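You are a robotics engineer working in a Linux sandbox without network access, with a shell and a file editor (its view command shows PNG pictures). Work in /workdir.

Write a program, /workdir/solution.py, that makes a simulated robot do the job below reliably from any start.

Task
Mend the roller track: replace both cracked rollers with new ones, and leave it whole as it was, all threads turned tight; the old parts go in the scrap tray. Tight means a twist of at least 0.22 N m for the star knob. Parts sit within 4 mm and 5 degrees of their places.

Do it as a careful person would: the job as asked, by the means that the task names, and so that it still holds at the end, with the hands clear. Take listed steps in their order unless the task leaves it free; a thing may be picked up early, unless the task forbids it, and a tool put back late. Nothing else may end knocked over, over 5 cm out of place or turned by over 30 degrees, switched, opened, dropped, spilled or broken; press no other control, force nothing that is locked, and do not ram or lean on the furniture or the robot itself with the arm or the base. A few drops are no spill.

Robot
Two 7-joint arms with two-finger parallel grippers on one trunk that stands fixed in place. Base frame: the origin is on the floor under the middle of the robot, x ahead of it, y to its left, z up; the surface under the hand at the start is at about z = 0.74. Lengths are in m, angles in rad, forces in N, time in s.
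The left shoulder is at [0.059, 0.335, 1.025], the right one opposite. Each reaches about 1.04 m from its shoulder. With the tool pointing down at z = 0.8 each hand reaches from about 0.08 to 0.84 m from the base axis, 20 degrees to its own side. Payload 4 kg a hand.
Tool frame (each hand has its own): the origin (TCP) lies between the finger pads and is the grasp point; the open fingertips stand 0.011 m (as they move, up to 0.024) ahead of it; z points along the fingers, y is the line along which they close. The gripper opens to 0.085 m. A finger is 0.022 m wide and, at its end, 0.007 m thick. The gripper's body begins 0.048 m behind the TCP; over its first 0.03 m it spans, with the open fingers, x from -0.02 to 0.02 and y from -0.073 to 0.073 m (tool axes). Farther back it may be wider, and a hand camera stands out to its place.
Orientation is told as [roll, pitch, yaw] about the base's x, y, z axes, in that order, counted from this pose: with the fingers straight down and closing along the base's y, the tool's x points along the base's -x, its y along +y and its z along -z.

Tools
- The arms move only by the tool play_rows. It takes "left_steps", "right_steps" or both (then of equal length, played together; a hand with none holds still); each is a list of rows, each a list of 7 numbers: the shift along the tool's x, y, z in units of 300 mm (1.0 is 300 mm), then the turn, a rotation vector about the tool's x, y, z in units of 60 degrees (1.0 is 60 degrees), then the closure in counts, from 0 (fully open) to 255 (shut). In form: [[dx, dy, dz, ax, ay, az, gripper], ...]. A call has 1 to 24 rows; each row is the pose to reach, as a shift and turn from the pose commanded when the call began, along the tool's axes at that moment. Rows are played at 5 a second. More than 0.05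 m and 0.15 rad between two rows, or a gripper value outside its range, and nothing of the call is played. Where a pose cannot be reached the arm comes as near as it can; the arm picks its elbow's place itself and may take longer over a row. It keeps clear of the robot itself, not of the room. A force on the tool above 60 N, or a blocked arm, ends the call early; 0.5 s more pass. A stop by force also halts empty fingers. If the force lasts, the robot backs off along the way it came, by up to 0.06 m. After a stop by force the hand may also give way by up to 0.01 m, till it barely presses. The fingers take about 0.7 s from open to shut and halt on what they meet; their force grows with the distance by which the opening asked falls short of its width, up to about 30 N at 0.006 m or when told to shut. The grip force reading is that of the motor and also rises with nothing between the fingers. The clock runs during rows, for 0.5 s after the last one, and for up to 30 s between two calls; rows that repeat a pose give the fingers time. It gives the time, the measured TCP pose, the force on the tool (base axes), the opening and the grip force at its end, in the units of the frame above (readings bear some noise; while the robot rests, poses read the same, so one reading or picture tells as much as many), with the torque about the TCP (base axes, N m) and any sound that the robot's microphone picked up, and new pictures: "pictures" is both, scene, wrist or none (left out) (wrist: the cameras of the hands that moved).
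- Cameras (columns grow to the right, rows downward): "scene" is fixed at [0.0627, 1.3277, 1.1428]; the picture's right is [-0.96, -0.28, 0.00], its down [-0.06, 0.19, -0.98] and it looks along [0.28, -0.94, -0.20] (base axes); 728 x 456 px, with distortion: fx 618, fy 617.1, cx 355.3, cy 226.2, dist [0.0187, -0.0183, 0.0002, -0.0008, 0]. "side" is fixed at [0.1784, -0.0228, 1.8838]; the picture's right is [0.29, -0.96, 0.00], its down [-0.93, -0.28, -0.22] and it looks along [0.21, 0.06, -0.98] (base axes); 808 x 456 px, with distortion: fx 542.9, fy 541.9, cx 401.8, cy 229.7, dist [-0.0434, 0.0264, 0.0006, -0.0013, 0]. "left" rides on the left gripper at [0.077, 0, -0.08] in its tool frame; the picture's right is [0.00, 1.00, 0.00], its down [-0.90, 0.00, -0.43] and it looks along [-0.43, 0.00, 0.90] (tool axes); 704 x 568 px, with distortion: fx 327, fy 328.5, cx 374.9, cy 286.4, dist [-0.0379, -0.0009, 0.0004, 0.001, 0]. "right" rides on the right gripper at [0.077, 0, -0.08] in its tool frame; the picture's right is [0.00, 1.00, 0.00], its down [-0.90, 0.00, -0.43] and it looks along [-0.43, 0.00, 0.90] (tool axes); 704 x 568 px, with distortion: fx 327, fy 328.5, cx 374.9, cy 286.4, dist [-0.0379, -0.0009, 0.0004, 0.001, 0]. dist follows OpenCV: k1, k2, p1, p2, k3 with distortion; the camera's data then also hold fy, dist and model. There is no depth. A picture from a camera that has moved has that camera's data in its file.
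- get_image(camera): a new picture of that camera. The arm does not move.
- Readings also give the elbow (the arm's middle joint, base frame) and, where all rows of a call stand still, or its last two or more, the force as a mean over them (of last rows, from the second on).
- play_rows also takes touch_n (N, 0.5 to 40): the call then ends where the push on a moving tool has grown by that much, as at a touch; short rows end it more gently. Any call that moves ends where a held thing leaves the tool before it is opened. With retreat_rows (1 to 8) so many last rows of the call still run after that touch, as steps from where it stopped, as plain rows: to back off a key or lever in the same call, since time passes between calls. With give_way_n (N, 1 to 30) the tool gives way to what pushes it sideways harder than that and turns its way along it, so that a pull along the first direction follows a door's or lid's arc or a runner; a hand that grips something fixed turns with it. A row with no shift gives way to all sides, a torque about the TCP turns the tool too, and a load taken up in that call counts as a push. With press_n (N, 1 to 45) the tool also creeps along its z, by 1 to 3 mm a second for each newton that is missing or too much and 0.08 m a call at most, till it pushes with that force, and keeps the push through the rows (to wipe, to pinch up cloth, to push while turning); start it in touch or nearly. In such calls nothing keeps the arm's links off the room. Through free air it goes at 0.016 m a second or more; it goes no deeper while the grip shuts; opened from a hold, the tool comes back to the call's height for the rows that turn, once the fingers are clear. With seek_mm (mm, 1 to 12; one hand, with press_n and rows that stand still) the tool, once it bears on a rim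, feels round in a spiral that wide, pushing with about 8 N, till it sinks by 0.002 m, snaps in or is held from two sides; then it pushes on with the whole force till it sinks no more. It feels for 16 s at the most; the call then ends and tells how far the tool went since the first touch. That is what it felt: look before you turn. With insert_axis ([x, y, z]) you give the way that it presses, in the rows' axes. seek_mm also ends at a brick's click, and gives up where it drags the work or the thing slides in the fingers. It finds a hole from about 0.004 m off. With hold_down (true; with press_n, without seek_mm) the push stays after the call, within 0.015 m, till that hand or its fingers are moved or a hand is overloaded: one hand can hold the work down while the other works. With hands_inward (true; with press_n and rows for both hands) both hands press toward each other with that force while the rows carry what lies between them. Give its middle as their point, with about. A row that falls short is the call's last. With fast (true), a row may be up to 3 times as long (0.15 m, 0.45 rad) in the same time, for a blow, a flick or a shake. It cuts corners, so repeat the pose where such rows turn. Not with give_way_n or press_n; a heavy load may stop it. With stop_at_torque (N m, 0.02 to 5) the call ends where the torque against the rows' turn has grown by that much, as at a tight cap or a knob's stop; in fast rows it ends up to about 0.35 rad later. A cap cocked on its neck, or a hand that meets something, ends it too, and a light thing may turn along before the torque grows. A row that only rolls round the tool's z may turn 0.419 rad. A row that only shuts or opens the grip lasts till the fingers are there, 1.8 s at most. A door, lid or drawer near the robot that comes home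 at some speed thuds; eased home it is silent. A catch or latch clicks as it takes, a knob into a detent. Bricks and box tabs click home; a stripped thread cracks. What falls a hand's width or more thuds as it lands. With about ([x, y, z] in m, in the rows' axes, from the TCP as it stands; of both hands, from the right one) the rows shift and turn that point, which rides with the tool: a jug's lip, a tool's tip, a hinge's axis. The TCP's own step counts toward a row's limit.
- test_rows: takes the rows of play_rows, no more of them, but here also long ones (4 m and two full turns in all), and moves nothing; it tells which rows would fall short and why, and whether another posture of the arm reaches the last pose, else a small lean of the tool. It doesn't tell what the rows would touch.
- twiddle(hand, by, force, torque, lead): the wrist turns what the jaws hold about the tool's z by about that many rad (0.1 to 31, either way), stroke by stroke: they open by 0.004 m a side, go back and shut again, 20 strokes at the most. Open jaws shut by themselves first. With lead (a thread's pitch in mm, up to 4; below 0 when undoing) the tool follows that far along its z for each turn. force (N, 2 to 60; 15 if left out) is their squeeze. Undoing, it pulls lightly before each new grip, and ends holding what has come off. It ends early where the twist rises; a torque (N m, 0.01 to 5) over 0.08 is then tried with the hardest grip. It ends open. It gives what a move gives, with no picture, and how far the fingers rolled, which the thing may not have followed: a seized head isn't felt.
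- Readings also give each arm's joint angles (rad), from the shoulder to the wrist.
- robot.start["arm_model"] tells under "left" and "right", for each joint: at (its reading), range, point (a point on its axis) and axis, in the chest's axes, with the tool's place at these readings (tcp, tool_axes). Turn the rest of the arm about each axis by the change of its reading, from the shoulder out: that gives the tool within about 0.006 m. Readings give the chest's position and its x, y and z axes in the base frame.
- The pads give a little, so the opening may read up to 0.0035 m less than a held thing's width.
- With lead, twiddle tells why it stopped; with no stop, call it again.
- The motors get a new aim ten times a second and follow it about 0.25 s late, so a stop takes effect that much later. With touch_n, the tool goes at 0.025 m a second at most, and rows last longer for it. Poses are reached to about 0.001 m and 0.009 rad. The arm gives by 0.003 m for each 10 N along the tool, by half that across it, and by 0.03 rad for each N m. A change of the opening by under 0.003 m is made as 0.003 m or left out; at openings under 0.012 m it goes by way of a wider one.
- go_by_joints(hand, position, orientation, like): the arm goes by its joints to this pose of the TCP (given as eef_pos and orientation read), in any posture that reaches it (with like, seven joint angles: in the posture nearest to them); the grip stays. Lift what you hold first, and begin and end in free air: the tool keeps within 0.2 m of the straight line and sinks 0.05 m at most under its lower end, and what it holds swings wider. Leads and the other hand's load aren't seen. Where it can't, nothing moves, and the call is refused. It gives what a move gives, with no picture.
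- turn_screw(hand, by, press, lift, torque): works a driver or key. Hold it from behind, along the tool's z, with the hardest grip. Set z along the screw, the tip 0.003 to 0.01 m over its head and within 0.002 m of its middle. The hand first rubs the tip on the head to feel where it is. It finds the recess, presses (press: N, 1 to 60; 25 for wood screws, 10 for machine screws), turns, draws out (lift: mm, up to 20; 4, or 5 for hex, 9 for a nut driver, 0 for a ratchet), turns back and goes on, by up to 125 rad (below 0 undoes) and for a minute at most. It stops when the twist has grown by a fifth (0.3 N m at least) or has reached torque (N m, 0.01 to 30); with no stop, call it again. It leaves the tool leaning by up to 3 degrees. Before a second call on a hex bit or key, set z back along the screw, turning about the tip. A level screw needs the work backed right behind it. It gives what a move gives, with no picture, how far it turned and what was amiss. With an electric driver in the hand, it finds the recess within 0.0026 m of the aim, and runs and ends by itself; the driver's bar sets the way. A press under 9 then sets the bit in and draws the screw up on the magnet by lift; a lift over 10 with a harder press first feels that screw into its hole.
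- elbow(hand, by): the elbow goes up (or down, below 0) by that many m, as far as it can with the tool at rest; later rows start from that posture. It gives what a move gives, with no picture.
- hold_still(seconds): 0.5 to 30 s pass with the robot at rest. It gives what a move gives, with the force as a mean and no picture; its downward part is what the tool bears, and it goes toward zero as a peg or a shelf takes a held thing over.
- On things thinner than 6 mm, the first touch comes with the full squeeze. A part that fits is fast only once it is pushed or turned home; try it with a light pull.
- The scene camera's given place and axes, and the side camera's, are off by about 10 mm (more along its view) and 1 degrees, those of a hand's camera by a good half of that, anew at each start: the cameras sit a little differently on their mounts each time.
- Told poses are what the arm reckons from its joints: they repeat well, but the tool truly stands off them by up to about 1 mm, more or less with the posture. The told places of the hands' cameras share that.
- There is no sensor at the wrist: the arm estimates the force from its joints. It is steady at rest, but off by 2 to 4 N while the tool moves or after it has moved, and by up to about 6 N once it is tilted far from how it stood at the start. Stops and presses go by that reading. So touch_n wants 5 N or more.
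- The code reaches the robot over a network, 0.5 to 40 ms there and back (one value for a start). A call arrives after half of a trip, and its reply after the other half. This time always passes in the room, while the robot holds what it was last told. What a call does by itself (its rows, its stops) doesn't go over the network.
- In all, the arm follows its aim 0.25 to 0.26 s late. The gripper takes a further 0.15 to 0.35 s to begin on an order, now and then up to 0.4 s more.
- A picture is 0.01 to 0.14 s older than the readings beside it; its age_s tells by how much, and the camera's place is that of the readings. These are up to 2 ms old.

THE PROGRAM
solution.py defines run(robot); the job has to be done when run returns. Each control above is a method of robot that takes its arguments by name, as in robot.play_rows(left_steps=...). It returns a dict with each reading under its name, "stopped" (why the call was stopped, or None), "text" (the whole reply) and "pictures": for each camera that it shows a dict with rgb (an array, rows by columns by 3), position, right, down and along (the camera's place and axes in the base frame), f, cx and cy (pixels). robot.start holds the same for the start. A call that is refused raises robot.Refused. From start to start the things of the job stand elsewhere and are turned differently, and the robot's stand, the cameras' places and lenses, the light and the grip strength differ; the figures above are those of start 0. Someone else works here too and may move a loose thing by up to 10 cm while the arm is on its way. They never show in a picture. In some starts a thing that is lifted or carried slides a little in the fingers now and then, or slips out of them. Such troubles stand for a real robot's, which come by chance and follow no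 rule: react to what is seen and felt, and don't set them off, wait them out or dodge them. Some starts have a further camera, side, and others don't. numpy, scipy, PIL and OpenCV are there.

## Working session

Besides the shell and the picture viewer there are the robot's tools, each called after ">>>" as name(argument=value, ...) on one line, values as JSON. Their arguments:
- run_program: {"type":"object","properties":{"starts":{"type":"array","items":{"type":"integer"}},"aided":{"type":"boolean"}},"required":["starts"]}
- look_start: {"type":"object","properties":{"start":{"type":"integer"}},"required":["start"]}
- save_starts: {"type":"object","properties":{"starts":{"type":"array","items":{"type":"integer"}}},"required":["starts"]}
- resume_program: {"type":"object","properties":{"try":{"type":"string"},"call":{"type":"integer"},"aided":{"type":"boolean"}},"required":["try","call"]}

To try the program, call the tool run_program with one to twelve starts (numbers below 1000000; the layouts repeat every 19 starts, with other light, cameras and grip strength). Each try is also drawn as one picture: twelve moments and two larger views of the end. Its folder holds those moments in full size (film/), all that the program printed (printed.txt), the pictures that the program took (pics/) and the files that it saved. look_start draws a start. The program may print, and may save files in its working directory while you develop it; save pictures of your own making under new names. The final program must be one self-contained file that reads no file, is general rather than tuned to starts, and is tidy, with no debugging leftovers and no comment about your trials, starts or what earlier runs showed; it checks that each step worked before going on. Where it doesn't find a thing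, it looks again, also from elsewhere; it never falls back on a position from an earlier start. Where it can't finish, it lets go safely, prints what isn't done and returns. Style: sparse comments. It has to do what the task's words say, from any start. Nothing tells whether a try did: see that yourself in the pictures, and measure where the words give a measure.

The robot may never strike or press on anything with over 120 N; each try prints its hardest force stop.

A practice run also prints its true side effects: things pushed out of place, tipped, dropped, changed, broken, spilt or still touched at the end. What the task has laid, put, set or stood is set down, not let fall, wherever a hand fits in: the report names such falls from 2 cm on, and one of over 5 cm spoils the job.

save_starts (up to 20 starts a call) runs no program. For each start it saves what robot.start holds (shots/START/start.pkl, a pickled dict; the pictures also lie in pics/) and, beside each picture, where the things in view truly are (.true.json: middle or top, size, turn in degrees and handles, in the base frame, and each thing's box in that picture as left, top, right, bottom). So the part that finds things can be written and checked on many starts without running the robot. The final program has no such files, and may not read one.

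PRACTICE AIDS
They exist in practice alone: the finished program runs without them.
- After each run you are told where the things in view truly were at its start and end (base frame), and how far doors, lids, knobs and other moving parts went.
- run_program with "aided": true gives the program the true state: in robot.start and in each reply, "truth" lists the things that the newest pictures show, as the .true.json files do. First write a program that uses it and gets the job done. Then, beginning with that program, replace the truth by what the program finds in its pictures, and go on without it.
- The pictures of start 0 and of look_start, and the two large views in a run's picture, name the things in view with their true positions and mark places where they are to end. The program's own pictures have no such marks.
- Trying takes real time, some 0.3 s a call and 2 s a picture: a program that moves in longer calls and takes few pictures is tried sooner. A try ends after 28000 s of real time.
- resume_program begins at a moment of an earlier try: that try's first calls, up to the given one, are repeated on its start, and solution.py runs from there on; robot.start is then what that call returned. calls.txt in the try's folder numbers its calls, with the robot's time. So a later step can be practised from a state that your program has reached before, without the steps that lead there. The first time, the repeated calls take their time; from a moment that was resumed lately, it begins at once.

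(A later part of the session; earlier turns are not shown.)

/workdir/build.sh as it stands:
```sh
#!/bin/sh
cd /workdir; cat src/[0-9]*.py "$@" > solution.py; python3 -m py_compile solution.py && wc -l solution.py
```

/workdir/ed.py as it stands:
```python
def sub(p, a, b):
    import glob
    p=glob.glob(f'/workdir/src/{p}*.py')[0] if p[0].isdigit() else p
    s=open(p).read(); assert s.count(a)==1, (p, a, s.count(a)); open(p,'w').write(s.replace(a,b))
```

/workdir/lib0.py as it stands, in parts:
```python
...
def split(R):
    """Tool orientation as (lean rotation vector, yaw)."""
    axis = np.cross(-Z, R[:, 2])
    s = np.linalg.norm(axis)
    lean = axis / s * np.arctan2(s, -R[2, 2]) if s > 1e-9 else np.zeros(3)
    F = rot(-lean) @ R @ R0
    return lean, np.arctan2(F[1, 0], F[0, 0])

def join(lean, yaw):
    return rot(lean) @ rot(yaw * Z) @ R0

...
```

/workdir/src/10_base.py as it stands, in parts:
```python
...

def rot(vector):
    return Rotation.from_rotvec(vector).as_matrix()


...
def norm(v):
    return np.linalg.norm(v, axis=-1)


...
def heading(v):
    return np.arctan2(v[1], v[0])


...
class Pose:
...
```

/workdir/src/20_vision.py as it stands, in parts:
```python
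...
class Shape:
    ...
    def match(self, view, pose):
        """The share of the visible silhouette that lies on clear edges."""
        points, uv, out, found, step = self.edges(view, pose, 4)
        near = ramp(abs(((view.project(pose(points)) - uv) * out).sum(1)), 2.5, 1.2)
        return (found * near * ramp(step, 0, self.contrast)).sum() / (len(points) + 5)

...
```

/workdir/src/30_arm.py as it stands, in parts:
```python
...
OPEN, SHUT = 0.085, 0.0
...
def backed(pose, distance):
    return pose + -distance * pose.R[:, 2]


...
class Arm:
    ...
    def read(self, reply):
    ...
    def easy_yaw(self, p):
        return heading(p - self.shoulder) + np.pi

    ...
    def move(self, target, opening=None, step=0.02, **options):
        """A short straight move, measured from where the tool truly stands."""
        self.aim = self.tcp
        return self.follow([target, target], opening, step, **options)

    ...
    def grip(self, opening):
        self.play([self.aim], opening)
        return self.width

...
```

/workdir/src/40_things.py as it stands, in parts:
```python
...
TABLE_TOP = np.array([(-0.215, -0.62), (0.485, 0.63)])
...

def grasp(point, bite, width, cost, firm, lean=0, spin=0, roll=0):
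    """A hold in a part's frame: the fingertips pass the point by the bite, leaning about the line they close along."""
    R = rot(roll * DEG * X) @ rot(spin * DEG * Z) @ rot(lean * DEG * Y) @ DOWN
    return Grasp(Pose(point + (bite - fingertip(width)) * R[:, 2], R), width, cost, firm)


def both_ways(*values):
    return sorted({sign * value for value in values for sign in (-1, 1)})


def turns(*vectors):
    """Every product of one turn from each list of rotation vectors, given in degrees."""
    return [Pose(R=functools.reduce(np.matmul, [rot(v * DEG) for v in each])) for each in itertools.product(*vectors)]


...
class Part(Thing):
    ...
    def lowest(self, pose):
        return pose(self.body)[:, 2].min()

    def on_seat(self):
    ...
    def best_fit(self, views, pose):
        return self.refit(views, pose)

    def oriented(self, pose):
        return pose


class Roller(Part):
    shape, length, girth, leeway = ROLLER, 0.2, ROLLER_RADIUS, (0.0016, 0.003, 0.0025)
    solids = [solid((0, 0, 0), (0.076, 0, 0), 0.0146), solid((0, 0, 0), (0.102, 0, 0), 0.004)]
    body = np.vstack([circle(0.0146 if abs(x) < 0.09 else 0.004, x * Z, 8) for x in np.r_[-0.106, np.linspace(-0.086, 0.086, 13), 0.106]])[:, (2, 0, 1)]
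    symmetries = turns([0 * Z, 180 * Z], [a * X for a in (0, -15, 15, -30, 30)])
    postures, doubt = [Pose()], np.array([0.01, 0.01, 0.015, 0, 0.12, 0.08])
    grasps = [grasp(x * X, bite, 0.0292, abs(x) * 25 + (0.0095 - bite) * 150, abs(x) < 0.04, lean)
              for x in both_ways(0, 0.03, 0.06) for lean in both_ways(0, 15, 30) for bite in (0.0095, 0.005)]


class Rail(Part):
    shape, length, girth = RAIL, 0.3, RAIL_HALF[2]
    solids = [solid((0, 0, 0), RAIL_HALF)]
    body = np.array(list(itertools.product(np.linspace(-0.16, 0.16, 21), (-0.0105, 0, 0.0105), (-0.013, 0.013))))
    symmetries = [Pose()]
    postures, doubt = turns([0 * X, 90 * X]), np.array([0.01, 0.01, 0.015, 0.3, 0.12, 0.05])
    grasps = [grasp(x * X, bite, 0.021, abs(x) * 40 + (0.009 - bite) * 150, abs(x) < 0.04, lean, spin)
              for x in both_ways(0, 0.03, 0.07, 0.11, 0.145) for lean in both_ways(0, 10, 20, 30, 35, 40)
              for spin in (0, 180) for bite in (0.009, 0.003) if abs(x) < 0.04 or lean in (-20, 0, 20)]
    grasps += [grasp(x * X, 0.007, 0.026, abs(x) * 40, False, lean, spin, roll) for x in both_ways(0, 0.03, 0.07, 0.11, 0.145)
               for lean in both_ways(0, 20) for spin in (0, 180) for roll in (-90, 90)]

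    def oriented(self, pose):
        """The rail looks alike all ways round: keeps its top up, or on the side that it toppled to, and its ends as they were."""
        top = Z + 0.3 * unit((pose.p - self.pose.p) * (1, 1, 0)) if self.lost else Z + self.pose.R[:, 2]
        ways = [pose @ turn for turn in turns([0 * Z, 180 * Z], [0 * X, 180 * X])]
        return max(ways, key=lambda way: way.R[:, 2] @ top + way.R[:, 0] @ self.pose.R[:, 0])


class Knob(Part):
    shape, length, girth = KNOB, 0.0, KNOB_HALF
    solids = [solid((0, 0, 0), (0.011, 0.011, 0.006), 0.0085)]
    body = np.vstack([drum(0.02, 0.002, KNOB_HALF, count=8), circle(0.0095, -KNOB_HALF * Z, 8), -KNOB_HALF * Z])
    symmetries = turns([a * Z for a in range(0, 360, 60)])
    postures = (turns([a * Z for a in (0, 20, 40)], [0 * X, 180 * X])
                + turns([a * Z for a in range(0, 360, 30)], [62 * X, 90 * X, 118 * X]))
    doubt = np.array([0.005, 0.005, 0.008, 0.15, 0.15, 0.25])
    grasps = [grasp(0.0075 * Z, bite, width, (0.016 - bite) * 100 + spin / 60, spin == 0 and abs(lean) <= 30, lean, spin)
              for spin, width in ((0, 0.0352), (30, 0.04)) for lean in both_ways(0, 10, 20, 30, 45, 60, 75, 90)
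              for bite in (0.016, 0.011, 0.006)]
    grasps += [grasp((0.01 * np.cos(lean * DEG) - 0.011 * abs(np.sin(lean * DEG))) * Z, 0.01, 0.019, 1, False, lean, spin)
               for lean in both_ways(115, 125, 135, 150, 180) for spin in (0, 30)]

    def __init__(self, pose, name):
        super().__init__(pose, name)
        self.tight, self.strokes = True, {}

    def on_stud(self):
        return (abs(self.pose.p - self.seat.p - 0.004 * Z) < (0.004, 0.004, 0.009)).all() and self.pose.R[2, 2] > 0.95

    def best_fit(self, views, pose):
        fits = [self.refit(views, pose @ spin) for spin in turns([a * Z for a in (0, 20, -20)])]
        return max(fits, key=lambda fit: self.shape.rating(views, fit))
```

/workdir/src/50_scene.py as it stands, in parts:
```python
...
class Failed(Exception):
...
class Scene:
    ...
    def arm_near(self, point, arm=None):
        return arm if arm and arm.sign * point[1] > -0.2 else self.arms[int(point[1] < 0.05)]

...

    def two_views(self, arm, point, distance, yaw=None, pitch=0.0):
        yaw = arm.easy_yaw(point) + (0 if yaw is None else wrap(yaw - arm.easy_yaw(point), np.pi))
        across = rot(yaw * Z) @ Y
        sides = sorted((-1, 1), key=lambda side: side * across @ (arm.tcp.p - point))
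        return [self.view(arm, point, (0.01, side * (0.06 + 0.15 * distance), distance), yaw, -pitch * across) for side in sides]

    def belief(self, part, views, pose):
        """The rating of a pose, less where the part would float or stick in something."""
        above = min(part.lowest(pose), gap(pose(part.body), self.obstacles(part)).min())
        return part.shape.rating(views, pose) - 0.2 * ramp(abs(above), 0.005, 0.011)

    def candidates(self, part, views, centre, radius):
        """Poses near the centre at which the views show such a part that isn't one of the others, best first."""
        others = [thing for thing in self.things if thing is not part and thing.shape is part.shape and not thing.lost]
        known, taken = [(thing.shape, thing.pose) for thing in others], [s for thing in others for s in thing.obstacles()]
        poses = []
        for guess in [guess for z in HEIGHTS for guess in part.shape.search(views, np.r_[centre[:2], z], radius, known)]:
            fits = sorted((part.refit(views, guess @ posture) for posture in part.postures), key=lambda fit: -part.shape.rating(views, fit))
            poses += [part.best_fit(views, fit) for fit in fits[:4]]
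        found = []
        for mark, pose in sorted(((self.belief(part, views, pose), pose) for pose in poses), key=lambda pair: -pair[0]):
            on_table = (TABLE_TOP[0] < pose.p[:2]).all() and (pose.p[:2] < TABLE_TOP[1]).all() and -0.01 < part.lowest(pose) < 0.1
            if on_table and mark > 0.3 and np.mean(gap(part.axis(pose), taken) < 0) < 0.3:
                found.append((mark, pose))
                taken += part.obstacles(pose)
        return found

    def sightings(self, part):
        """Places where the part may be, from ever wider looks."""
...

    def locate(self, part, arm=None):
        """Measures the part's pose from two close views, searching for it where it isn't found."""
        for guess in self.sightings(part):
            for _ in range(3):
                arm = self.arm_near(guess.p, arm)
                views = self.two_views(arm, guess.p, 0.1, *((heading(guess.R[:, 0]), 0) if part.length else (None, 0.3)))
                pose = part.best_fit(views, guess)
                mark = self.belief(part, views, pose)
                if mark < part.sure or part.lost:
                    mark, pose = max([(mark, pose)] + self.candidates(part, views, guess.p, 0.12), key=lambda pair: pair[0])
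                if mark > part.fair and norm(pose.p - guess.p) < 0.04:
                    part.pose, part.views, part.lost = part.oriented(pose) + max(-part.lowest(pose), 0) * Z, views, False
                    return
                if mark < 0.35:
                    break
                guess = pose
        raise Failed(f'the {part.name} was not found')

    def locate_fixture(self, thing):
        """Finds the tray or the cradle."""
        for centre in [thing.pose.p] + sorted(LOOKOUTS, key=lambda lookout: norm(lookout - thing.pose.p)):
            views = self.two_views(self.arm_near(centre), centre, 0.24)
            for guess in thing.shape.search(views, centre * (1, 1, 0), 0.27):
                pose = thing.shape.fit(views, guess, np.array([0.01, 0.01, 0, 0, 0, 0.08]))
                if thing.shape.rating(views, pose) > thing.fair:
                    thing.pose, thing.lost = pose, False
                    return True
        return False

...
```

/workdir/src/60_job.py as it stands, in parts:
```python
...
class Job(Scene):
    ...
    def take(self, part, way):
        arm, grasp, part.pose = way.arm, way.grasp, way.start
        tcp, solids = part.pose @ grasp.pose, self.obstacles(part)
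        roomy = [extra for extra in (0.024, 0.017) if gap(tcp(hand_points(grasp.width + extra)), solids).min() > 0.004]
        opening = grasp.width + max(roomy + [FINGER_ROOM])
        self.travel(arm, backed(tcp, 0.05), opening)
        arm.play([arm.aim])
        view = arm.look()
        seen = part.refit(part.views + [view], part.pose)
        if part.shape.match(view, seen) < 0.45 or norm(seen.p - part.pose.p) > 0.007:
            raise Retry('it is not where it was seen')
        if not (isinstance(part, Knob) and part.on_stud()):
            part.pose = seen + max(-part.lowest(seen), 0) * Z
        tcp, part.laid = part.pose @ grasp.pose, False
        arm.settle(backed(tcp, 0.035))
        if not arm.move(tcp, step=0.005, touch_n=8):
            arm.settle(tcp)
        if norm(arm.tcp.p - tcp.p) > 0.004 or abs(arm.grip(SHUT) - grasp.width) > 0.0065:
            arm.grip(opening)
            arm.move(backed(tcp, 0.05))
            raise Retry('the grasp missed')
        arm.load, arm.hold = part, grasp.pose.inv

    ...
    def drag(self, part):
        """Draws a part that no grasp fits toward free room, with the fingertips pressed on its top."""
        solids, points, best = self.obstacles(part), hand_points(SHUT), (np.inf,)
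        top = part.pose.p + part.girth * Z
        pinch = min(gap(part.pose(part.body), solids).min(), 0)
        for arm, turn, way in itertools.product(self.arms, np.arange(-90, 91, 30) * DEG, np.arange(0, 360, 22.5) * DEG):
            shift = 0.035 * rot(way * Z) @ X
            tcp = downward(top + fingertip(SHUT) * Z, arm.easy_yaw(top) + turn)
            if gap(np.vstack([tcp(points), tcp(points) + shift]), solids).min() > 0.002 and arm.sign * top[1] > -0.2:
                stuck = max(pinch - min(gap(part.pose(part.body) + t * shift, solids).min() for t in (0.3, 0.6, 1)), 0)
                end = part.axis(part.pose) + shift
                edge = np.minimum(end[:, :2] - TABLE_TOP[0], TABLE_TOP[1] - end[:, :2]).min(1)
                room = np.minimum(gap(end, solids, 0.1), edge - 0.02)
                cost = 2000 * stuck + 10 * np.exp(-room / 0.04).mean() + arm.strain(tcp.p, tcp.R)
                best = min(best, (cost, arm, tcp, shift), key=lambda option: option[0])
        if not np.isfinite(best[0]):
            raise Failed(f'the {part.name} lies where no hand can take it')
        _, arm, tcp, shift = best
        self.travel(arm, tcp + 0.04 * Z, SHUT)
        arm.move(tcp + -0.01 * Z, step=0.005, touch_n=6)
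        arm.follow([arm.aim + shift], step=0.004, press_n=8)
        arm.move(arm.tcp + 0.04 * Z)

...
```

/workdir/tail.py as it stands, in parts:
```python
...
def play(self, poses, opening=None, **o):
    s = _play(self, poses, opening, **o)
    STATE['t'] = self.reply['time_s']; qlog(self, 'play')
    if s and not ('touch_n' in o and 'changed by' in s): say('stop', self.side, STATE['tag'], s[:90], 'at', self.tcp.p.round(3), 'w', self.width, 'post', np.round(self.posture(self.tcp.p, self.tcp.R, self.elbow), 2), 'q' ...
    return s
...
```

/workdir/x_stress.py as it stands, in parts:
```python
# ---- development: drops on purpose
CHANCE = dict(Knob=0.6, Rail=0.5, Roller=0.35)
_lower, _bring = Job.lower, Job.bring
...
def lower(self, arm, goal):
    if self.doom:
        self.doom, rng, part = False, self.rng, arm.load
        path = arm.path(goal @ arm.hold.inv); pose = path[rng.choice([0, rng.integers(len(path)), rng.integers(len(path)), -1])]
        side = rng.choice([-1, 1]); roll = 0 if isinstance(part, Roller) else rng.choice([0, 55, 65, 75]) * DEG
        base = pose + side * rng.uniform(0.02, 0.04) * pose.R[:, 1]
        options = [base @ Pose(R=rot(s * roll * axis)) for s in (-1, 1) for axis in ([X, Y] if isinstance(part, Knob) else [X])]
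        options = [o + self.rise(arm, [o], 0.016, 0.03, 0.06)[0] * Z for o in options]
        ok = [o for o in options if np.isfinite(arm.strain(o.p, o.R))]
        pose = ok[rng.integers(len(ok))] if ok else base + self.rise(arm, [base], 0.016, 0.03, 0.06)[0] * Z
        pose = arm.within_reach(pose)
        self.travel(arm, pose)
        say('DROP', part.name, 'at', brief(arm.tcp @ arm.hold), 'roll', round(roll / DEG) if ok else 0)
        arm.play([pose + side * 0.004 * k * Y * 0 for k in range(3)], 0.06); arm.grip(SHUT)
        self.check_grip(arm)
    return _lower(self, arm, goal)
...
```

```bash
cd /workdir && python3 - <<'E'
from ed import sub
s=open('src/50_scene.py').read()
i,j=s.index("    def locate(self"),s.index("    def locate_fixture(")
s=s[:i]+'''    def locate(self, part, arm=None):
        """Measures the part's pose from two close views; in doubt it looks from other sides, then searches."""
        for guess in self.sightings(part):
            best = part.fair, None, None
            for turn in (0, 0.9, -0.9):
                arm = self.arm_near(guess.p, arm)
                yaw, pitch = (heading(guess.R[:, 0]) + turn / 2, 0) if part.length else (arm.easy_yaw(guess.p) + turn, 0.3)
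                views = self.two_views(arm, guess.p, 0.1, yaw, pitch)
                pose = part.best_fit(views, guess)
                mark = self.belief(part, views, pose)
                if mark < part.sure or part.lost:
                    mark, pose = max([(mark, pose)] + self.candidates(part, views, guess.p, 0.12), key=first)
                if norm(pose.p - guess.p) < 0.04:
                    best = max(best, (mark, pose, views), key=first)
                if best[0] > part.sure or turn and max(mark, best[0] - 0.2) <= 0.35:
                    break
                guess = best[1] or (pose if mark > 0.45 else guess)
            if best[1]:
                part.pose, part.views, part.lost = part.oriented(part.grounded(best[1])), best[2], False
                return
        raise Failed(f'the {part.name} was not found')

'''+s[j:]
s=s.replace("""            on_table = (TABLE_TOP[0] < pose.p[:2]).all() and (pose.p[:2] < TABLE_TOP[1]).all() and -0.01 < part.lowest(pose) < 0.1
            if on_table and mark""","""            if over_table(pose.p) and -0.01 < part.lowest(pose) < 0.1 and mark""")
s=s.replace("key=lambda pair: -pair[0]):","key=first, reverse=True):")
open('src/50_scene.py','w').write(s)
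sub('60',"key=lambda option: option[0]","key=first")
sub('10',"""def rot(vector):""","""def first(items):
    return items[0]


def rot(vector):""")
sub('40',"""def grasp(point""","""def over_table(points):
    return ((TABLE_TOP[0] < points[..., :2]) & (points[..., :2] < TABLE_TOP[1])).all(-1)


def grasp(point""")
sub('40',"""        return pose(self.body)[:, 2].min()
""","""        points = pose(self.body)
        return points[:, 2].min(initial=1, where=over_table(points))

    def grounded(self, pose):
        return pose + max(-self.lowest(pose), 0) * Z
""")
sub('60',"part.pose = seen + max(-part.lowest(seen), 0) * Z","part.pose = part.grounded(seen)")
sub('40',"postures, doubt = [Pose()], np","postures, doubt = turns([a * Y for a in both_ways(0, 12)]), np")
sub('40',"postures, doubt = turns([0 * X, 90 * X]), np","postures, doubt = turns([a * Y for a in both_ways(0, 12, 24)], [0 * X, 90 * X]), np")
sub('40',"both_ways(0, 10, 20, 30, 45, 60, 75, 90)","both_ways(0, 10, 20, 30, 45, 60, 75, 90, 105, 120, 135)")
sub('50','''    def two_views(self, arm, point, distance, yaw=None, pitch=0.0):''','''    def two_views(self, arm, point, distance, yaw=None, pitch=0.0):''')
E
export OMP_NUM_THREADS=1 OPENBLAS_NUM_THREADS=1; time V=2 python3 bench2.py r 017,024,026 | cut -c1-130;  V=1 python3 bench2.py o 017,024,026 | cut -c1-130
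```

```text
ok  017 22:143 far [-100    0   68] 3 [(0.93, 1, 2), (0.43, 73, 93)]
ok  017 22:145 near [-100    0   68] 3 [(0.74, 1, 2)]
ok  017 25:82 near [  74 -576   13] 0 [(0.97, 1, 0)]
ok  017 25:84 near [  74 -576   13] 0 [(0.97, 1, 0)]
ok  017 25:86 near [  75 -543   13] 0 [(0.97, 1, 0)]
ok  024 101:50 far [-100    0   65] 0 [(0.93, 1, 0), (0.45, 50, 91), (0.3, 60, 92)]
ok  024 101:52 near [-100    0   65] 0 [(0.84, 1, 0), (0.4, 70, 7)]
ok  024 101:108 far [ 220 -418   10] 90 [(0.95, 1, 89)]
ok  024 101:110 near [ 220 -418   10] 90 [(0.94, 1, 90)]
ok  024 102:40 far [156  -4  13] 180 [(0.82, 0, 1)]
BAD 024 102:42 near [156  -4  13] 180 [(0.84, 103, 1)]
ok  024 105:45 far [-21 204  59] 91 [(0.92, 0, 88)]
ok  024 105:47 near [-21 204  59] 91 [(0.95, 1, 89)]
ok  024 108:51 far [ -31 -265   48] 0 [(0.97, 1, 0)]
ok  024 108:53 near [ -31 -265   48] 0 [(0.97, 1, 0), (0.43, 82, 82), (0.39, 27, 24)]
ok  024 108:98 far [-191  -64   27] 27 [(0.94, 1, 27)]
ok  024 108:100 far [-191  -63   27] 27 [(0.95, 1, 27)]
ok  024 108:102 far [-192  -63   27] 27 [(0.95, 1, 27)]
ok  024 108:108 far [-192  -61   26] 27 [(0.89, 4, 126), (0.74, 29, 25), (0.54, 79, 27)]
near 8 of 9 mark [0.81 0.96] wrong [0.   0.84] time 4.8
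far 10 of 10 mark [0.88 0.94] wrong [0.   0.54] time 6.2
BAD 024 102:80 near [   2 -111   64] 6 [(0.55, 5, 3), (0.42, 59, 0)]
near 8 of 9 mark [0.78 0.89] wrong [0.   0.59] time 2.4
far 5 of 5 mark [0.84 0.87] wrong [0.   0.51] time 2.8
real	0m57.263s
user	1m45.384s
sys	0m2.534s
```

```bash
cd /workdir && python3 - <<'E'
from ed import sub
sub('x_stress.py',"arm.play([pose + side * 0.004 * k * Y * 0 for k in range(3)], 0.06); arm.grip(SHUT)","arm.play([pose] * 3, 0.06); held = arm.tcp; arm.move(backed(pose, 0.05)); arm.grip(SHUT); arm.hold = arm.tcp.inv @ held @ arm.hold")
sub('x_stress.py',"CHANCE = dict(Knob=0.6, Rail=0.5, Roller=0.35)","CHANCE = dict(Knob=0.7, Rail=0.45, Roller=0.3)")
sub('x_stress.py',"rng.choice([0, 55, 65, 75])","rng.choice([0, 40, 55, 70])")
sub('x_stress.py',"path[rng.choice([0, rng.integers(len(path)), rng.integers(len(path)), -1])]","path[rng.integers(len(path))]")
E
./build.sh tail.py x_stress.py
```

```text
1463 solution.py
```

>>> run_program(starts=[300,301,302,303,304,305,306,307,308,309], aided=true)

```text
start 300: the program ran to its end; ended at 2749 s after 1305 calls; force stops 0; side effects: none; picture: runs/027_start300/film.png
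truly, at the start (base frame, m): roller middle [0.495, 0.06, 0.782], turned -90.0 degrees; roller middle [0.392, 0.306, 0.755], turned 85.0 degrees; roller middle [0.495, -0.044, 0.782], turned -90.0 degrees; roller middle [0.495, -0.096, 0.782], turned -90.0 degrees; roller middle [0.416, 0.173, 0.766], turned -108.0 degrees; roller middle [0.495, -0.2, 0.782], turned -90.0 degrees; guide rail middle [0.395, -0.07, 0.805], turned -90.0 degrees; guide rail middle [0.595, -0.07, 0.805], turned -90.0 degrees; star knob middle [0.395, -0.07, 0.832], turned -90.0 degrees; star knob middle [0.595, -0.07, 0.832], turned -90.0 degrees; cracked roller middle [0.495, 0.008, 0.782], turned -90.0 degrees; cracked roller middle [0.495, -0.148, 0.782], turned -90.0 degrees; track scrap top [0.495, -0.38, 0.744], turned -90.0 degrees; scrap tray middle [0.495, -0.38, 0.757], turned -90.0 degrees; roller cradle middle [0.427, 0.203, 0.756], turned -108.0 degrees
truly, at the end (base frame, m): roller middle [0.495, 0.06, 0.782], turned -90.0 degrees; roller middle [0.493, 0.008, 0.782], turned 90.0 degrees; roller middle [0.495, -0.044, 0.782], turned -90.0 degrees; roller middle [0.495, -0.096, 0.782], turned -90.0 degrees; roller middle [0.495, -0.148, 0.782], turned -90.0 degrees; roller middle [0.495, -0.2, 0.782], turned -90.0 degrees; guide rail middle [0.395, -0.07, 0.805], turned -90.0 degrees; guide rail middle [0.595, -0.07, 0.805], turned -90.0 degrees; star knob middle [0.459, -0.402, 0.76], turned -178.0 degrees; star knob middle [0.724, -0.463, 0.758], turned 167.0 degrees; cracked roller middle [0.494, -0.329, 0.759], turned 90.0 degrees; cracked roller middle [0.496, -0.433, 0.759], turned -90.0 degrees; track scrap top [0.495, -0.381, 0.744], turned -90.0 degrees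; scrap tray middle [0.495, -0.381, 0.757], turned -90.0 degrees; roller cradle middle [0.427, 0.203, 0.756], turned -108.0 degrees
Stopped: the star knob was not found. Not done: turn the knobs tight.

start 301: the program ran to its end; ended at 4640 s after 2018 calls; force stops 0; side effects: none; picture: runs/027_start301/film.png
truly, at the start (base frame, m): roller middle [0.645, 0.16, 0.782], turned -90.0 degrees; roller middle [0.643, 0.333, 0.76], turned 8.0 degrees; roller middle [0.645, 0.056, 0.782], turned -90.0 degrees; roller middle [0.645, 0.004, 0.782], turned -90.0 degrees; roller middle [0.785, 0.238, 0.755], turned 179.0 degrees; roller middle [0.645, -0.1, 0.782], turned -90.0 degrees; guide rail middle [0.545, 0.03, 0.805], turned -90.0 degrees; guide rail middle [0.745, 0.03, 0.805], turned -90.0 degrees; star knob middle [0.545, 0.03, 0.832], turned -90.0 degrees; star knob middle [0.745, 0.03, 0.832], turned -90.0 degrees; cracked roller middle [0.645, 0.108, 0.782], turned -90.0 degrees; cracked roller middle [0.645, -0.048, 0.782], turned -90.0 degrees; track scrap top [0.645, -0.28, 0.744], turned -90.0 degrees; roller cradle middle [0.615, 0.33, 0.756], turned -88.0 degrees; scrap tray middle [0.645, -0.28, 0.757], turned -90.0 degrees
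truly, at the end (base frame, m): roller middle [0.645, 0.16, 0.782], turned -90.0 degrees; roller middle [0.644, -0.047, 0.782], turned 90.0 degrees; roller middle [0.645, 0.056, 0.782], turned -90.0 degrees; roller middle [0.645, 0.004, 0.782], turned -90.0 degrees; roller middle [0.645, 0.109, 0.782], turned -90.0 degrees; roller middle [0.645, -0.1, 0.782], turned -90.0 degrees; guide rail middle [0.545, 0.031, 0.805], turned -90.0 degrees; guide rail middle [0.745, 0.031, 0.805], turned -90.0 degrees; star knob middle [0.545, 0.03, 0.832], turned -103.0 degrees; star knob middle [0.658, -0.279, 0.758], turned -13.0 degrees; cracked roller middle [0.646, -0.332, 0.759], turned 90.0 degrees; cracked roller middle [0.645, -0.232, 0.759], turned -89.0 degrees; track scrap top [0.645, -0.28, 0.744], turned -90.0 degrees; roller cradle middle [0.615, 0.33, 0.756], turned -88.0 degrees; scrap tray middle [0.645, -0.28, 0.757], turned -90.0 degrees
Stopped: the star knob was not found. Not done: turn the knobs tight.

start 302: the program ran to its end; ended at 514 s after 262 calls; force stops 0; side effects: none; picture: runs/027_start302/film.png
truly, at the start (base frame, m): roller middle [0.395, 0.11, 0.782], turned -90.0 degrees; roller middle [0.488, 0.375, 0.76], turned -51.0 degrees; roller middle [0.395, 0.006, 0.782], turned -90.0 degrees; roller middle [0.395, -0.046, 0.782], turned -90.0 degrees; roller middle [0.499, 0.235, 0.758], turned -100.0 degrees; roller middle [0.395, -0.15, 0.782], turned -90.0 degrees; guide rail middle [0.295, -0.02, 0.805], turned -90.0 degrees; guide rail middle [0.495, -0.02, 0.805], turned -90.0 degrees; star knob middle [0.295, -0.02, 0.832], turned -90.0 degrees; star knob middle [0.495, -0.02, 0.832], turned -90.0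 degrees; cracked roller middle [0.395, 0.058, 0.782], turned -90.0 degrees; cracked roller middle [0.395, -0.098, 0.782], turned -90.0 degrees; track scrap top [0.395, -0.33, 0.744], turned -90.0 degrees; roller cradle middle [0.466, 0.312, 0.756], turned -77.0 degrees; leaflet middle [0.694, -0.042, 0.873], turned -88.0 degrees; scrap tray middle [0.395, -0.33, 0.757], turned -90.0 degrees
truly, at the end (base frame, m): roller middle [0.395, 0.11, 0.782], turned -90.0 degrees; roller middle [0.488, 0.375, 0.76], turned -51.0 degrees; roller middle [0.395, 0.006, 0.782], turned -90.0 degrees; roller middle [0.395, -0.046, 0.782], turned -90.0 degrees; roller middle [0.499, 0.235, 0.758], turned -100.0 degrees; roller middle [0.395, -0.15, 0.782], turned -90.0 degrees; guide rail middle [0.295, -0.02, 0.805], turned -90.0 degrees; guide rail middle [0.495, -0.02, 0.805], turned -90.0 degrees; star knob middle [0.297, -0.243, 0.756], turned -85.0 degrees; star knob middle [0.55, -0.102, 0.754], turned -135.0 degrees; cracked roller middle [0.395, 0.058, 0.782], turned -90.0 degrees; cracked roller middle [0.395, -0.098, 0.782], turned -90.0 degrees; track scrap top [0.395, -0.33, 0.744], turned -90.0 degrees; roller cradle middle [0.466, 0.312, 0.756], turned -77.0 degrees; scrap tray middle [0.395, -0.33, 0.757], turned -90.0 degrees
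Stopped: the star knob lies where no hand can take it. Not done: take the knobs off; take the rails off; put the cracked rollers in the scrap tray; fit the new rollers; check the other rollers; put the rails back; turn the knobs tight.

start 303: the program ran to its end; ended at 2302 s after 817 calls; force stops 0; side effects: none; picture: runs/027_start303/film.png
truly, at the start (base frame, m): roller middle [0.395, 0.16, 0.782], turned -90.0 degrees; roller middle [0.46, 0.32, 0.766], turned -88.0 degrees; roller middle [0.395, 0.056, 0.782], turned -90.0 degrees; roller middle [0.395, 0.004, 0.782], turned -90.0 degrees; roller middle [0.432, 0.427, 0.755], turned 81.0 degrees; roller middle [0.395, -0.1, 0.782], turned -90.0 degrees; guide rail middle [0.295, 0.03, 0.805], turned -90.0 degrees; guide rail middle [0.495, 0.03, 0.805], turned -90.0 degrees; star knob middle [0.295, 0.03, 0.832], turned -90.0 degrees; star knob middle [0.495, 0.03, 0.832], turned -90.0 degrees; cracked roller middle [0.395, 0.108, 0.782], turned -90.0 degrees; cracked roller middle [0.395, -0.048, 0.782], turned -90.0 degrees; track scrap top [0.395, -0.28, 0.744], turned -90.0 degrees; roller cradle middle [0.461, 0.288, 0.756], turned -88.0 degrees; leaflet middle [0.719, 0.107, 0.873], turned -79.0 degrees; scrap tray middle [0.395, -0.28, 0.757], turned -90.0 degrees
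truly, at the end (base frame, m): roller middle [0.395, 0.16, 0.782], turned -90.0 degrees; roller middle [0.46, 0.32, 0.766], turned -88.0 degrees; roller middle [0.395, 0.056, 0.782], turned -90.0 degrees; roller middle [0.394, 0.005, 0.782], turned -90.0 degrees; roller middle [0.432, 0.427, 0.755], turned 81.0 degrees; roller middle [0.395, -0.1, 0.782], turned -90.0 degrees; guide rail middle [0.295, 0.03, 0.805], turned -90.0 degrees; guide rail middle [0.495, 0.03, 0.805], turned -90.0 degrees; star knob middle [0.87, 0.034, 0.754], turned 80.0 degrees; star knob middle [0.603, -0.366, 0.758], turned -32.0 degrees; cracked roller middle [0.395, 0.108, 0.782], turned -90.0 degrees; cracked roller middle [0.394, -0.049, 0.782], turned -90.0 degrees; track scrap top [0.395, -0.28, 0.744], turned -90.0 degrees; scrap tray middle [0.395, -0.28, 0.757], turned -90.0 degrees; roller cradle middle [0.461, 0.288, 0.756], turned -88.0 degrees
Stopped: the star knob was not found. Not done: take the knobs off; take the rails off; put the cracked rollers in the scrap tray; fit the new rollers; check the other rollers; put the rails back; turn the knobs tight.

start 304: the program ran to its end; ended at 1851 s after 1112 calls; force stops 0; side effects: none; picture: runs/027_start304/film.png
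truly, at the start (base frame, m): roller middle [0.445, 0.11, 0.782], turned -90.0 degrees; roller middle [0.462, 0.444, 0.758], turned 135.0 degrees; roller middle [0.445, 0.006, 0.782], turned -90.0 degrees; roller middle [0.445, -0.046, 0.782], turned -90.0 degrees; roller middle [0.426, 0.294, 0.766], turned -115.0 degrees; roller middle [0.445, -0.15, 0.782], turned -90.0 degrees; guide rail middle [0.345, -0.02, 0.805], turned -90.0 degrees; guide rail middle [0.545, -0.02, 0.805], turned -90.0 degrees; star knob middle [0.345, -0.02, 0.832], turned -90.0 degrees; star knob middle [0.545, -0.02, 0.832], turned -90.0 degrees; cracked roller middle [0.445, 0.058, 0.782], turned -90.0 degrees; cracked roller middle [0.445, -0.098, 0.782], turned -90.0 degrees; track scrap top [0.445, -0.33, 0.744], turned -90.0 degrees; roller cradle middle [0.44, 0.323, 0.756], turned -115.0 degrees; scrap tray middle [0.445, -0.33, 0.757], turned -90.0 degrees
truly, at the end (base frame, m): roller middle [0.445, 0.11, 0.782], turned -90.0 degrees; roller middle [0.445, 0.058, 0.782], turned 90.0 degrees; roller middle [0.445, 0.006, 0.782], turned -90.0 degrees; roller middle [0.445, -0.046, 0.782], turned -90.0 degrees; roller middle [0.446, -0.098, 0.782], turned -90.0 degrees; roller middle [0.445, -0.15, 0.782], turned -90.0 degrees; guide rail middle [0.345, -0.019, 0.805], turned -90.0 degrees; guide rail middle [0.545, -0.02, 0.805], turned -90.0 degrees; star knob middle [0.345, -0.02, 0.832], turned 147.0 degrees; star knob middle [0.545, -0.02, 0.832], turned -104.0 degrees; cracked roller middle [0.443, -0.275, 0.759], turned -91.0 degrees; cracked roller middle [0.444, -0.351, 0.759], turned -91.0 degrees; track scrap top [0.443, -0.299, 0.744], turned -91.0 degrees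; roller cradle middle [0.44, 0.323, 0.756], turned -115.0 degrees; scrap tray middle [0.443, -0.299, 0.757], turned -91.0 degrees

start 305: the program ran to its end; ended at 1998 s after 1036 calls; force stops 0; side effects: none; picture: runs/027_start305/film.png
truly, at the start (base frame, m): roller middle [0.395, 0.11, 0.782], turned -90.0 degrees; roller middle [0.39, 0.407, 0.755], turned 56.0 degrees; roller middle [0.395, 0.006, 0.782], turned -90.0 degrees; roller middle [0.395, -0.046, 0.782], turned -90.0 degrees; roller middle [0.376, 0.246, 0.766], turned -91.0 degrees; roller middle [0.395, -0.15, 0.782], turned -90.0 degrees; guide rail middle [0.295, -0.02, 0.805], turned -90.0 degrees; guide rail middle [0.495, -0.02, 0.805], turned -90.0 degrees; star knob middle [0.295, -0.02, 0.832], turned -90.0 degrees; star knob middle [0.495, -0.02, 0.832], turned -90.0 degrees; cracked roller middle [0.395, 0.058, 0.782], turned -90.0 degrees; cracked roller middle [0.395, -0.098, 0.782], turned -90.0 degrees; track scrap top [0.395, -0.33, 0.744], turned -90.0 degrees; leaflet middle [0.721, -0.105, 0.873], turned -80.0 degrees; scrap tray middle [0.395, -0.33, 0.757], turned -90.0 degrees; roller cradle middle [0.377, 0.278, 0.756], turned -91.0 degrees
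truly, at the end (base frame, m): roller middle [0.395, 0.11, 0.782], turned -90.0 degrees; roller middle [0.395, 0.058, 0.782], turned -90.0 degrees; roller middle [0.395, 0.006, 0.782], turned -90.0 degrees; roller middle [0.395, -0.046, 0.782], turned -90.0 degrees; roller middle [0.395, -0.098, 0.782], turned -90.0 degrees; roller middle [0.395, -0.15, 0.782], turned -90.0 degrees; guide rail middle [0.295, -0.02, 0.805], turned -90.0 degrees; guide rail middle [0.495, -0.019, 0.805], turned -90.0 degrees; star knob middle [0.295, -0.02, 0.832], turned 91.0 degrees; star knob middle [0.495, -0.02, 0.832], turned -105.0 degrees; cracked roller middle [0.406, -0.305, 0.759], turned -90.0 degrees; cracked roller middle [0.407, -0.354, 0.759], turned -90.0 degrees; track scrap top [0.395, -0.33, 0.744], turned -90.0 degrees; scrap tray middle [0.395, -0.33, 0.757], turned -90.0 degrees; roller cradle middle [0.377, 0.283, 0.756], turned -88.0 degrees

start 306: the program ran to its end; ended at 2174 s after 1163 calls; force stops 0; side effects: none; picture: runs/027_start306/film.png
truly, at the start (base frame, m): roller middle [0.395, 0.16, 0.782], turned -90.0 degrees; roller middle [0.439, 0.429, 0.758], turned -40.0 degrees; roller middle [0.395, 0.056, 0.782], turned -90.0 degrees; roller middle [0.395, 0.004, 0.782], turned -90.0 degrees; roller middle [0.436, 0.237, 0.755], turned 83.0 degrees; roller middle [0.395, -0.1, 0.782], turned -90.0 degrees; guide rail middle [0.295, 0.03, 0.805], turned -90.0 degrees; guide rail middle [0.495, 0.03, 0.805], turned -90.0 degrees; star knob middle [0.295, 0.03, 0.832], turned -90.0 degrees; star knob middle [0.495, 0.03, 0.832], turned -90.0 degrees; cracked roller middle [0.395, 0.108, 0.782], turned -90.0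 degrees; cracked roller middle [0.395, -0.048, 0.782], turned -90.0 degrees; track scrap top [0.395, -0.28, 0.744], turned -90.0 degrees; roller cradle middle [0.456, 0.318, 0.756], turned -93.0 degrees; leaflet middle [0.679, -0.032, 0.873], turned -99.0 degrees; scrap tray middle [0.395, -0.28, 0.757], turned -90.0 degrees
truly, at the end (base frame, m): roller middle [0.395, 0.16, 0.782], turned -90.0 degrees; roller middle [0.396, -0.049, 0.782], turned -90.0 degrees; roller middle [0.395, 0.056, 0.782], turned -90.0 degrees; roller middle [0.396, 0.005, 0.782], turned -90.0 degrees; roller middle [0.395, 0.108, 0.782], turned 90.0 degrees; roller middle [0.395, -0.101, 0.782], turned -90.0 degrees; guide rail middle [0.295, 0.031, 0.805], turned -90.0 degrees; guide rail middle [0.495, 0.029, 0.805], turned -90.0 degrees; star knob middle [0.421, -0.023, 0.794], turned 125.0 degrees; star knob middle [0.555, -0.132, 0.754], turned 55.0 degrees; cracked roller middle [0.408, -0.315, 0.759], turned -90.0 degrees; cracked roller middle [0.408, -0.249, 0.759], turned -90.0 degrees; track scrap top [0.396, -0.292, 0.744], turned -91.0 degrees; scrap tray middle [0.396, -0.292, 0.757], turned -91.0 degrees; roller cradle middle [0.456, 0.318, 0.756], turned -93.0 degrees
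Stopped: the star knob could not be placed. Not done: turn the knobs tight.

start 307: the program ran to its end; ended at 1181 s after 710 calls; force stops 1, the hardest at 60 N; side effects: none; picture: runs/027_start307/film.png
truly, at the start (base frame, m): roller middle [0.545, 0.16, 0.782], turned -90.0 degrees; roller middle [0.613, 0.415, 0.755], turned 90.0 degrees; roller middle [0.545, 0.056, 0.782], turned -90.0 degrees; roller middle [0.545, 0.004, 0.782], turned -90.0 degrees; roller middle [0.691, 0.176, 0.755], turned -177.0 degrees; roller middle [0.545, -0.1, 0.782], turned -90.0 degrees; guide rail middle [0.445, 0.03, 0.805], turned -90.0 degrees; guide rail middle [0.645, 0.03, 0.805], turned -90.0 degrees; star knob middle [0.445, 0.03, 0.832], turned -90.0 degrees; star knob middle [0.645, 0.03, 0.832], turned -90.0 degrees; cracked roller middle [0.545, 0.108, 0.782], turned -90.0 degrees; cracked roller middle [0.545, -0.048, 0.782], turned -90.0 degrees; track scrap top [0.545, -0.28, 0.744], turned -90.0 degrees; roller cradle middle [0.545, 0.33, 0.756], turned -90.0 degrees; scrap tray middle [0.545, -0.28, 0.757], turned -90.0 degrees
truly, at the end (base frame, m): roller middle [0.545, 0.159, 0.782], turned -90.0 degrees; roller middle [0.545, 0.108, 0.782], turned 90.0 degrees; roller middle [0.545, 0.056, 0.782], turned -90.0 degrees; roller middle [0.545, 0.004, 0.782], turned -90.0 degrees; roller middle [0.546, -0.048, 0.782], turned 90.0 degrees; roller middle [0.545, -0.1, 0.782], turned -90.0 degrees; guide rail middle [0.445, 0.03, 0.805], turned -90.0 degrees; guide rail middle [0.746, -0.046, 0.75], turned -87.0 degrees; star knob middle [0.387, -0.202, 0.758], turned 78.0 degrees; star knob middle [0.562, 0.245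, 0.754], turned 139.0 degrees; cracked roller middle [0.545, -0.303, 0.759], turned 90.0 degrees; cracked roller middle [0.546, -0.257, 0.759], turned -90.0 degrees; track scrap top [0.545, -0.28, 0.744], turned -90.0 degrees; scrap tray middle [0.545, -0.28, 0.757], turned -90.0 degrees; roller cradle middle [0.545, 0.33, 0.756], turned -90.0 degrees
Stopped: the rail lies where no hand can take it. Not done: put the rails back; turn the knobs tight.

start 308: the program ran to its end; ended at 2381 s after 1141 calls; force stops 0; side effects: none; picture: runs/027_start308/film.png
truly, at the start (base frame, m): roller middle [0.545, 0.16, 0.782], turned -90.0 degrees; roller middle [0.58, 0.265, 0.755], turned -86.0 degrees; roller middle [0.545, 0.056, 0.782], turned -90.0 degrees; roller middle [0.545, 0.004, 0.782], turned -90.0 degrees; roller middle [0.651, 0.49, 0.757], turned -67.0 degrees; roller middle [0.545, -0.1, 0.782], turned -90.0 degrees; guide rail middle [0.445, 0.03, 0.805], turned -90.0 degrees; guide rail middle [0.645, 0.03, 0.805], turned -90.0 degrees; star knob middle [0.445, 0.03, 0.832], turned -90.0 degrees; star knob middle [0.645, 0.03, 0.832], turned -90.0 degrees; cracked roller middle [0.545, 0.108, 0.782], turned -90.0 degrees; cracked roller middle [0.545, -0.048, 0.782], turned -90.0 degrees; track scrap top [0.545, -0.28, 0.744], turned -90.0 degrees; roller cradle middle [0.619, 0.371, 0.756], turned -112.0 degrees; scrap tray middle [0.545, -0.28, 0.757], turned -90.0 degrees
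truly, at the end (base frame, m): roller middle [0.545, 0.16, 0.782], turned -90.0 degrees; roller middle [0.545, 0.108, 0.782], turned -90.0 degrees; roller middle [0.545, 0.056, 0.782], turned -90.0 degrees; roller middle [0.545, 0.004, 0.782], turned -90.0 degrees; roller middle [0.545, -0.048, 0.782], turned -90.0 degrees; roller middle [0.545, -0.1, 0.782], turned -90.0 degrees; guide rail middle [0.445, 0.03, 0.805], turned -90.0 degrees; guide rail middle [0.645, 0.031, 0.805], turned -90.0 degrees; star knob middle [0.456, -0.239, 0.76], turned -2.0 degrees; star knob middle [0.589, 0.55, 0.754], turned 150.0 degrees; cracked roller middle [0.545, -0.275, 0.759], turned -89.0 degrees; cracked roller middle [0.546, -0.315, 0.759], turned -89.0 degrees; track scrap top [0.545, -0.28, 0.744], turned -90.0 degrees; scrap tray middle [0.545, -0.28, 0.757], turned -90.0 degrees; roller cradle middle [0.619, 0.371, 0.756], turned -112.0 degrees
Stopped: the star knob was not found. Not done: turn the knobs tight.

start 309: the program ran to its end; ended at 1811 s after 1082 calls; force stops 0; side effects: none; picture: runs/027_start309/film.png
truly, at the start (base frame, m): roller middle [0.545, 0.06, 0.782], turned -90.0 degrees; roller middle [0.535, 0.351, 0.758], turned -114.0 degrees; roller middle [0.545, -0.044, 0.782], turned -90.0 degrees; roller middle [0.545, -0.096, 0.782], turned -90.0 degrees; roller middle [0.575, 0.214, 0.766], turned -66.0 degrees; roller middle [0.545, -0.2, 0.782], turned -90.0 degrees; guide rail middle [0.445, -0.07, 0.805], turned -90.0 degrees; guide rail middle [0.645, -0.07, 0.805], turned -90.0 degrees; star knob middle [0.445, -0.07, 0.832], turned -90.0 degrees; star knob middle [0.645, -0.07, 0.832], turned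 -90.0 degrees; cracked roller middle [0.545, 0.008, 0.782], turned -90.0 degrees; cracked roller middle [0.545, -0.148, 0.782], turned -90.0 degrees; track scrap top [0.545, -0.38, 0.744], turned -90.0 degrees; roller cradle middle [0.562, 0.243, 0.756], turned -66.0 degrees; scrap tray middle [0.545, -0.38, 0.757], turned -90.0 degrees
truly, at the end (base frame, m): roller middle [0.545, 0.061, 0.782], turned -90.0 degrees; roller middle [0.545, 0.008, 0.782], turned -90.0 degrees; roller middle [0.545, -0.044, 0.782], turned -90.0 degrees; roller middle [0.544, -0.095, 0.782], turned -90.0 degrees; roller middle [0.545, -0.148, 0.782], turned 90.0 degrees; roller middle [0.545, -0.2, 0.782], turned -90.0 degrees; guide rail middle [0.445, -0.07, 0.805], turned -90.0 degrees; guide rail middle [0.645, -0.07, 0.805], turned -90.0 degrees; star knob middle [0.445, -0.07, 0.832], turned 115.0 degrees; star knob middle [0.645, -0.07, 0.832], turned -171.0 degrees; cracked roller middle [0.545, -0.358, 0.759], turned 91.0 degrees; cracked roller middle [0.544, -0.455, 0.759], turned 90.0 degrees; track scrap top [0.543, -0.409, 0.744], turned -89.0 degrees; scrap tray middle [0.543, -0.409, 0.757], turned -89.0 degrees; roller cradle middle [0.561, 0.246, 0.756], turned -67.0 degrees
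```

```bash
cd /workdir; cat > notes2.py <<'E'
import sys,glob,re
for d in sorted(glob.glob(f'/workdir/runs/{sys.argv[1]}_start*')):
    if len(sys.argv)>2 and d.split('start')[-1] not in sys.argv[2:]: continue
    L=open(d+'/log.txt').read().split('\n'); print('==',d.split('/')[-1],L[-3][:70])
    segs=[]
    for l in L:
        if re.match(r' *\d+ +bring',l): segs.append([l])
        elif segs: segs[-1].append(l)
    for g in segs:
        k=[i for i,l in enumerate(g) if 'DROP' in l]
        if not k and not any('!!!' in l for l in g): continue
        g2=g[k[0]:] if k else g; loc=[l for l in g2 if 'located' in l]
        first=re.sub(' +',' ',loc[0].split('located')[1].split('marks')[0]) if loc else 'NOT FOUND'
        code=''.join({'carry':'c','drag':'D','hand_over':'H','lay_aside':'L','unwind':'U','!!!':'!','stop':'s'}.get(l.split()[1],'') if len(l.split())>1 and 'torque grew' not in l and 'left the tool' not in l else '' for l in g2)
        print('  ',g2[0].split()[0],int(g[-1].split()[0] if g[-1].split() and g[-1].split()[0].isdigit() else g[-2].split()[0])-int(g2[0].split()[0]),'s',first,code)
E
python3 notes2.py 027
```

```text
== 027_start300 Stopped: the star knob was not found. Not done: turn the knobs tight.
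   253 40 s  <star knob [ 228 -395 20] yaw 167.6 tilt 89.2>  !
   490 24 s  <rail [126 477 13] yaw 178.8 tilt 0.0>  
   550 29 s  <rail [ 128 -582 11] yaw 1.7 tilt 89.3>  !
   610 63 s  <cracked roller [ -1 -198 15] yaw -1.6 tilt 0.2>  !c
   1034 152 s  <rail [136 386 11] yaw 161.6 tilt 90.0>  !HLc
   1214 1535 s NOT FOUND !!
== 027_start301 Stopped: the star knob was not found. Not done: turn the knobs tight.
   463 44 s  <star knob [ 121 -186 18] yaw -58.9 tilt 170.9>  !
   771 29 s  <rail [ 84 -555 14] yaw 15.3 tilt 0.3>  !
   1065 152 s  <rail [ 61 -480 11] yaw 11.3 tilt 90.0>  !HLc
   1307 327 s  <star knob [ -69 -182 16] yaw -146.2 tilt 54.3>  !Dc
   1667 2973 s  <star knob [ 4 -319 27] yaw 177.7 tilt 137.6>  !Dc!!
== 027_start302 Stopped: the star knob lies where no hand can take it. Not done: take 
   246 44 s  <star knob [155 -81 15] yaw -75.4 tilt 1.5>  !
   445 69 s  <star knob [ -97 -223 17] yaw -125.0 tilt 62.1>  !D!
== 027_start303 Stopped: the star knob was not found. Not done: take the knobs off; ta
   251 538 s  <star knob [ 3 -53 54] yaw -179.2 tilt 123.2>  !DDDDc
   945 1357 s NOT FOUND !!
== 027_start304  1846    located <star knob [100   1  92] yaw -43.7 tilt 3.0> marks [0
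   517 310 s  <rail [135 327 41] yaw 171.9 tilt 13.6>  !
   861 92 s  <cracked roller [ 3 -362 20] yaw 0.2 tilt 0.1>  !c
   1311 356 s  <star knob [ 59 -432 17] yaw -89.7 tilt 62.3>  !cc
== 027_start305  1994    located <star knob [100   0  92] yaw -44.7 tilt 1.0> marks [0
   249 356 s  <star knob [142 -69 15] yaw -74.3 tilt 0.9>  !
   1063 63 s  <new roller [ 23 255 20] yaw -26.7 tilt 0.4>  !c
   1173 75 s  <rail [148 371 13] yaw 145.5 tilt 0.2>  !c
   1333 284 s  <star knob [ 62 -188 15] yaw -106.9 tilt 1.0>  !c
   1752 246 s  <star knob [ 148 -115 15] yaw -55.8 tilt 2.1>  !c
== 027_start306 Stopped: the star knob could not be placed. Not done: turn the knobs t
   258 39 s  <star knob [ 158 -163 16] yaw -73.5 tilt 8.9>  !
   448 114 s  <star knob [-63 -53 55] yaw -81.0 tilt 0.3>  !c
   594 75 s  <rail [ 84 -291 48] yaw 63.3 tilt 0.3>  !c
   752 75 s  <cracked roller [ 1 -111 64] yaw -0.0 tilt 0.1>  !c
   854 121 s  <cracked roller [ 9 -473 15] yaw 0.5 tilt 0.6>  !Dc
   1166 159 s  <rail [ 54 -319 46] yaw 73.6 tilt 89.9>  !HLssssssssssc
   1365 809 s  <star knob [-11 -53 53] yaw 161.1 tilt 122.5>  !DDDDDDDDDDD!
== 027_start307 Stopped: the rail lies where no hand can take it. Not done: put the ra
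   279 38 s  <star knob [ 17 214 15] yaw -41.1 tilt 177.7>  !
   479 150 s  <star knob [-152 -248 20] yaw -111.2 tilt 90.1>  !DsD
   680 31 s  <rail [201 -74 12] yaw 93.0 tilt 89.6>  !
   838 88 s  <cracked roller [ 0 78 42] yaw 0.1 tilt 0.1>  !c
   955 87 s  <new roller [44 74 47] yaw 5.4 tilt 22.1>  !c
   1136 27 s  <rail [-100 0 65] yaw 90.1 tilt 0.6>  
   1163 18 s  <rail [201 -74 11] yaw 93.0 tilt 89.9>  HD!
== 027_start308 Stopped: the star knob was not found. Not done: turn the knobs tight.
   721 62 s  <new roller [ 1 247 15] yaw 8.9 tilt 0.1>  !c
   884 76 s  <rail [ 119 -367 48] yaw 33.6 tilt 0.3>  !c
   991 1390 s NOT FOUND !!
== 027_start309  1806    located <star knob [100   0  92] yaw -50.7 tilt 1.1> marks [0
   264 218 s  <star knob [ 33 -53 54] yaw -170.2 tilt 132.7>  !DDDc
   818 126 s  <cracked roller [ 2 -257 20] yaw 0.1 tilt 0.2>  !c
   944 85 s  <new roller [ 31 284 26] yaw 24.5 tilt 0.3>  c!c
   1242 312 s  <star knob [-133 -199 20] yaw -111.9 tilt 90.0>  !cc
```

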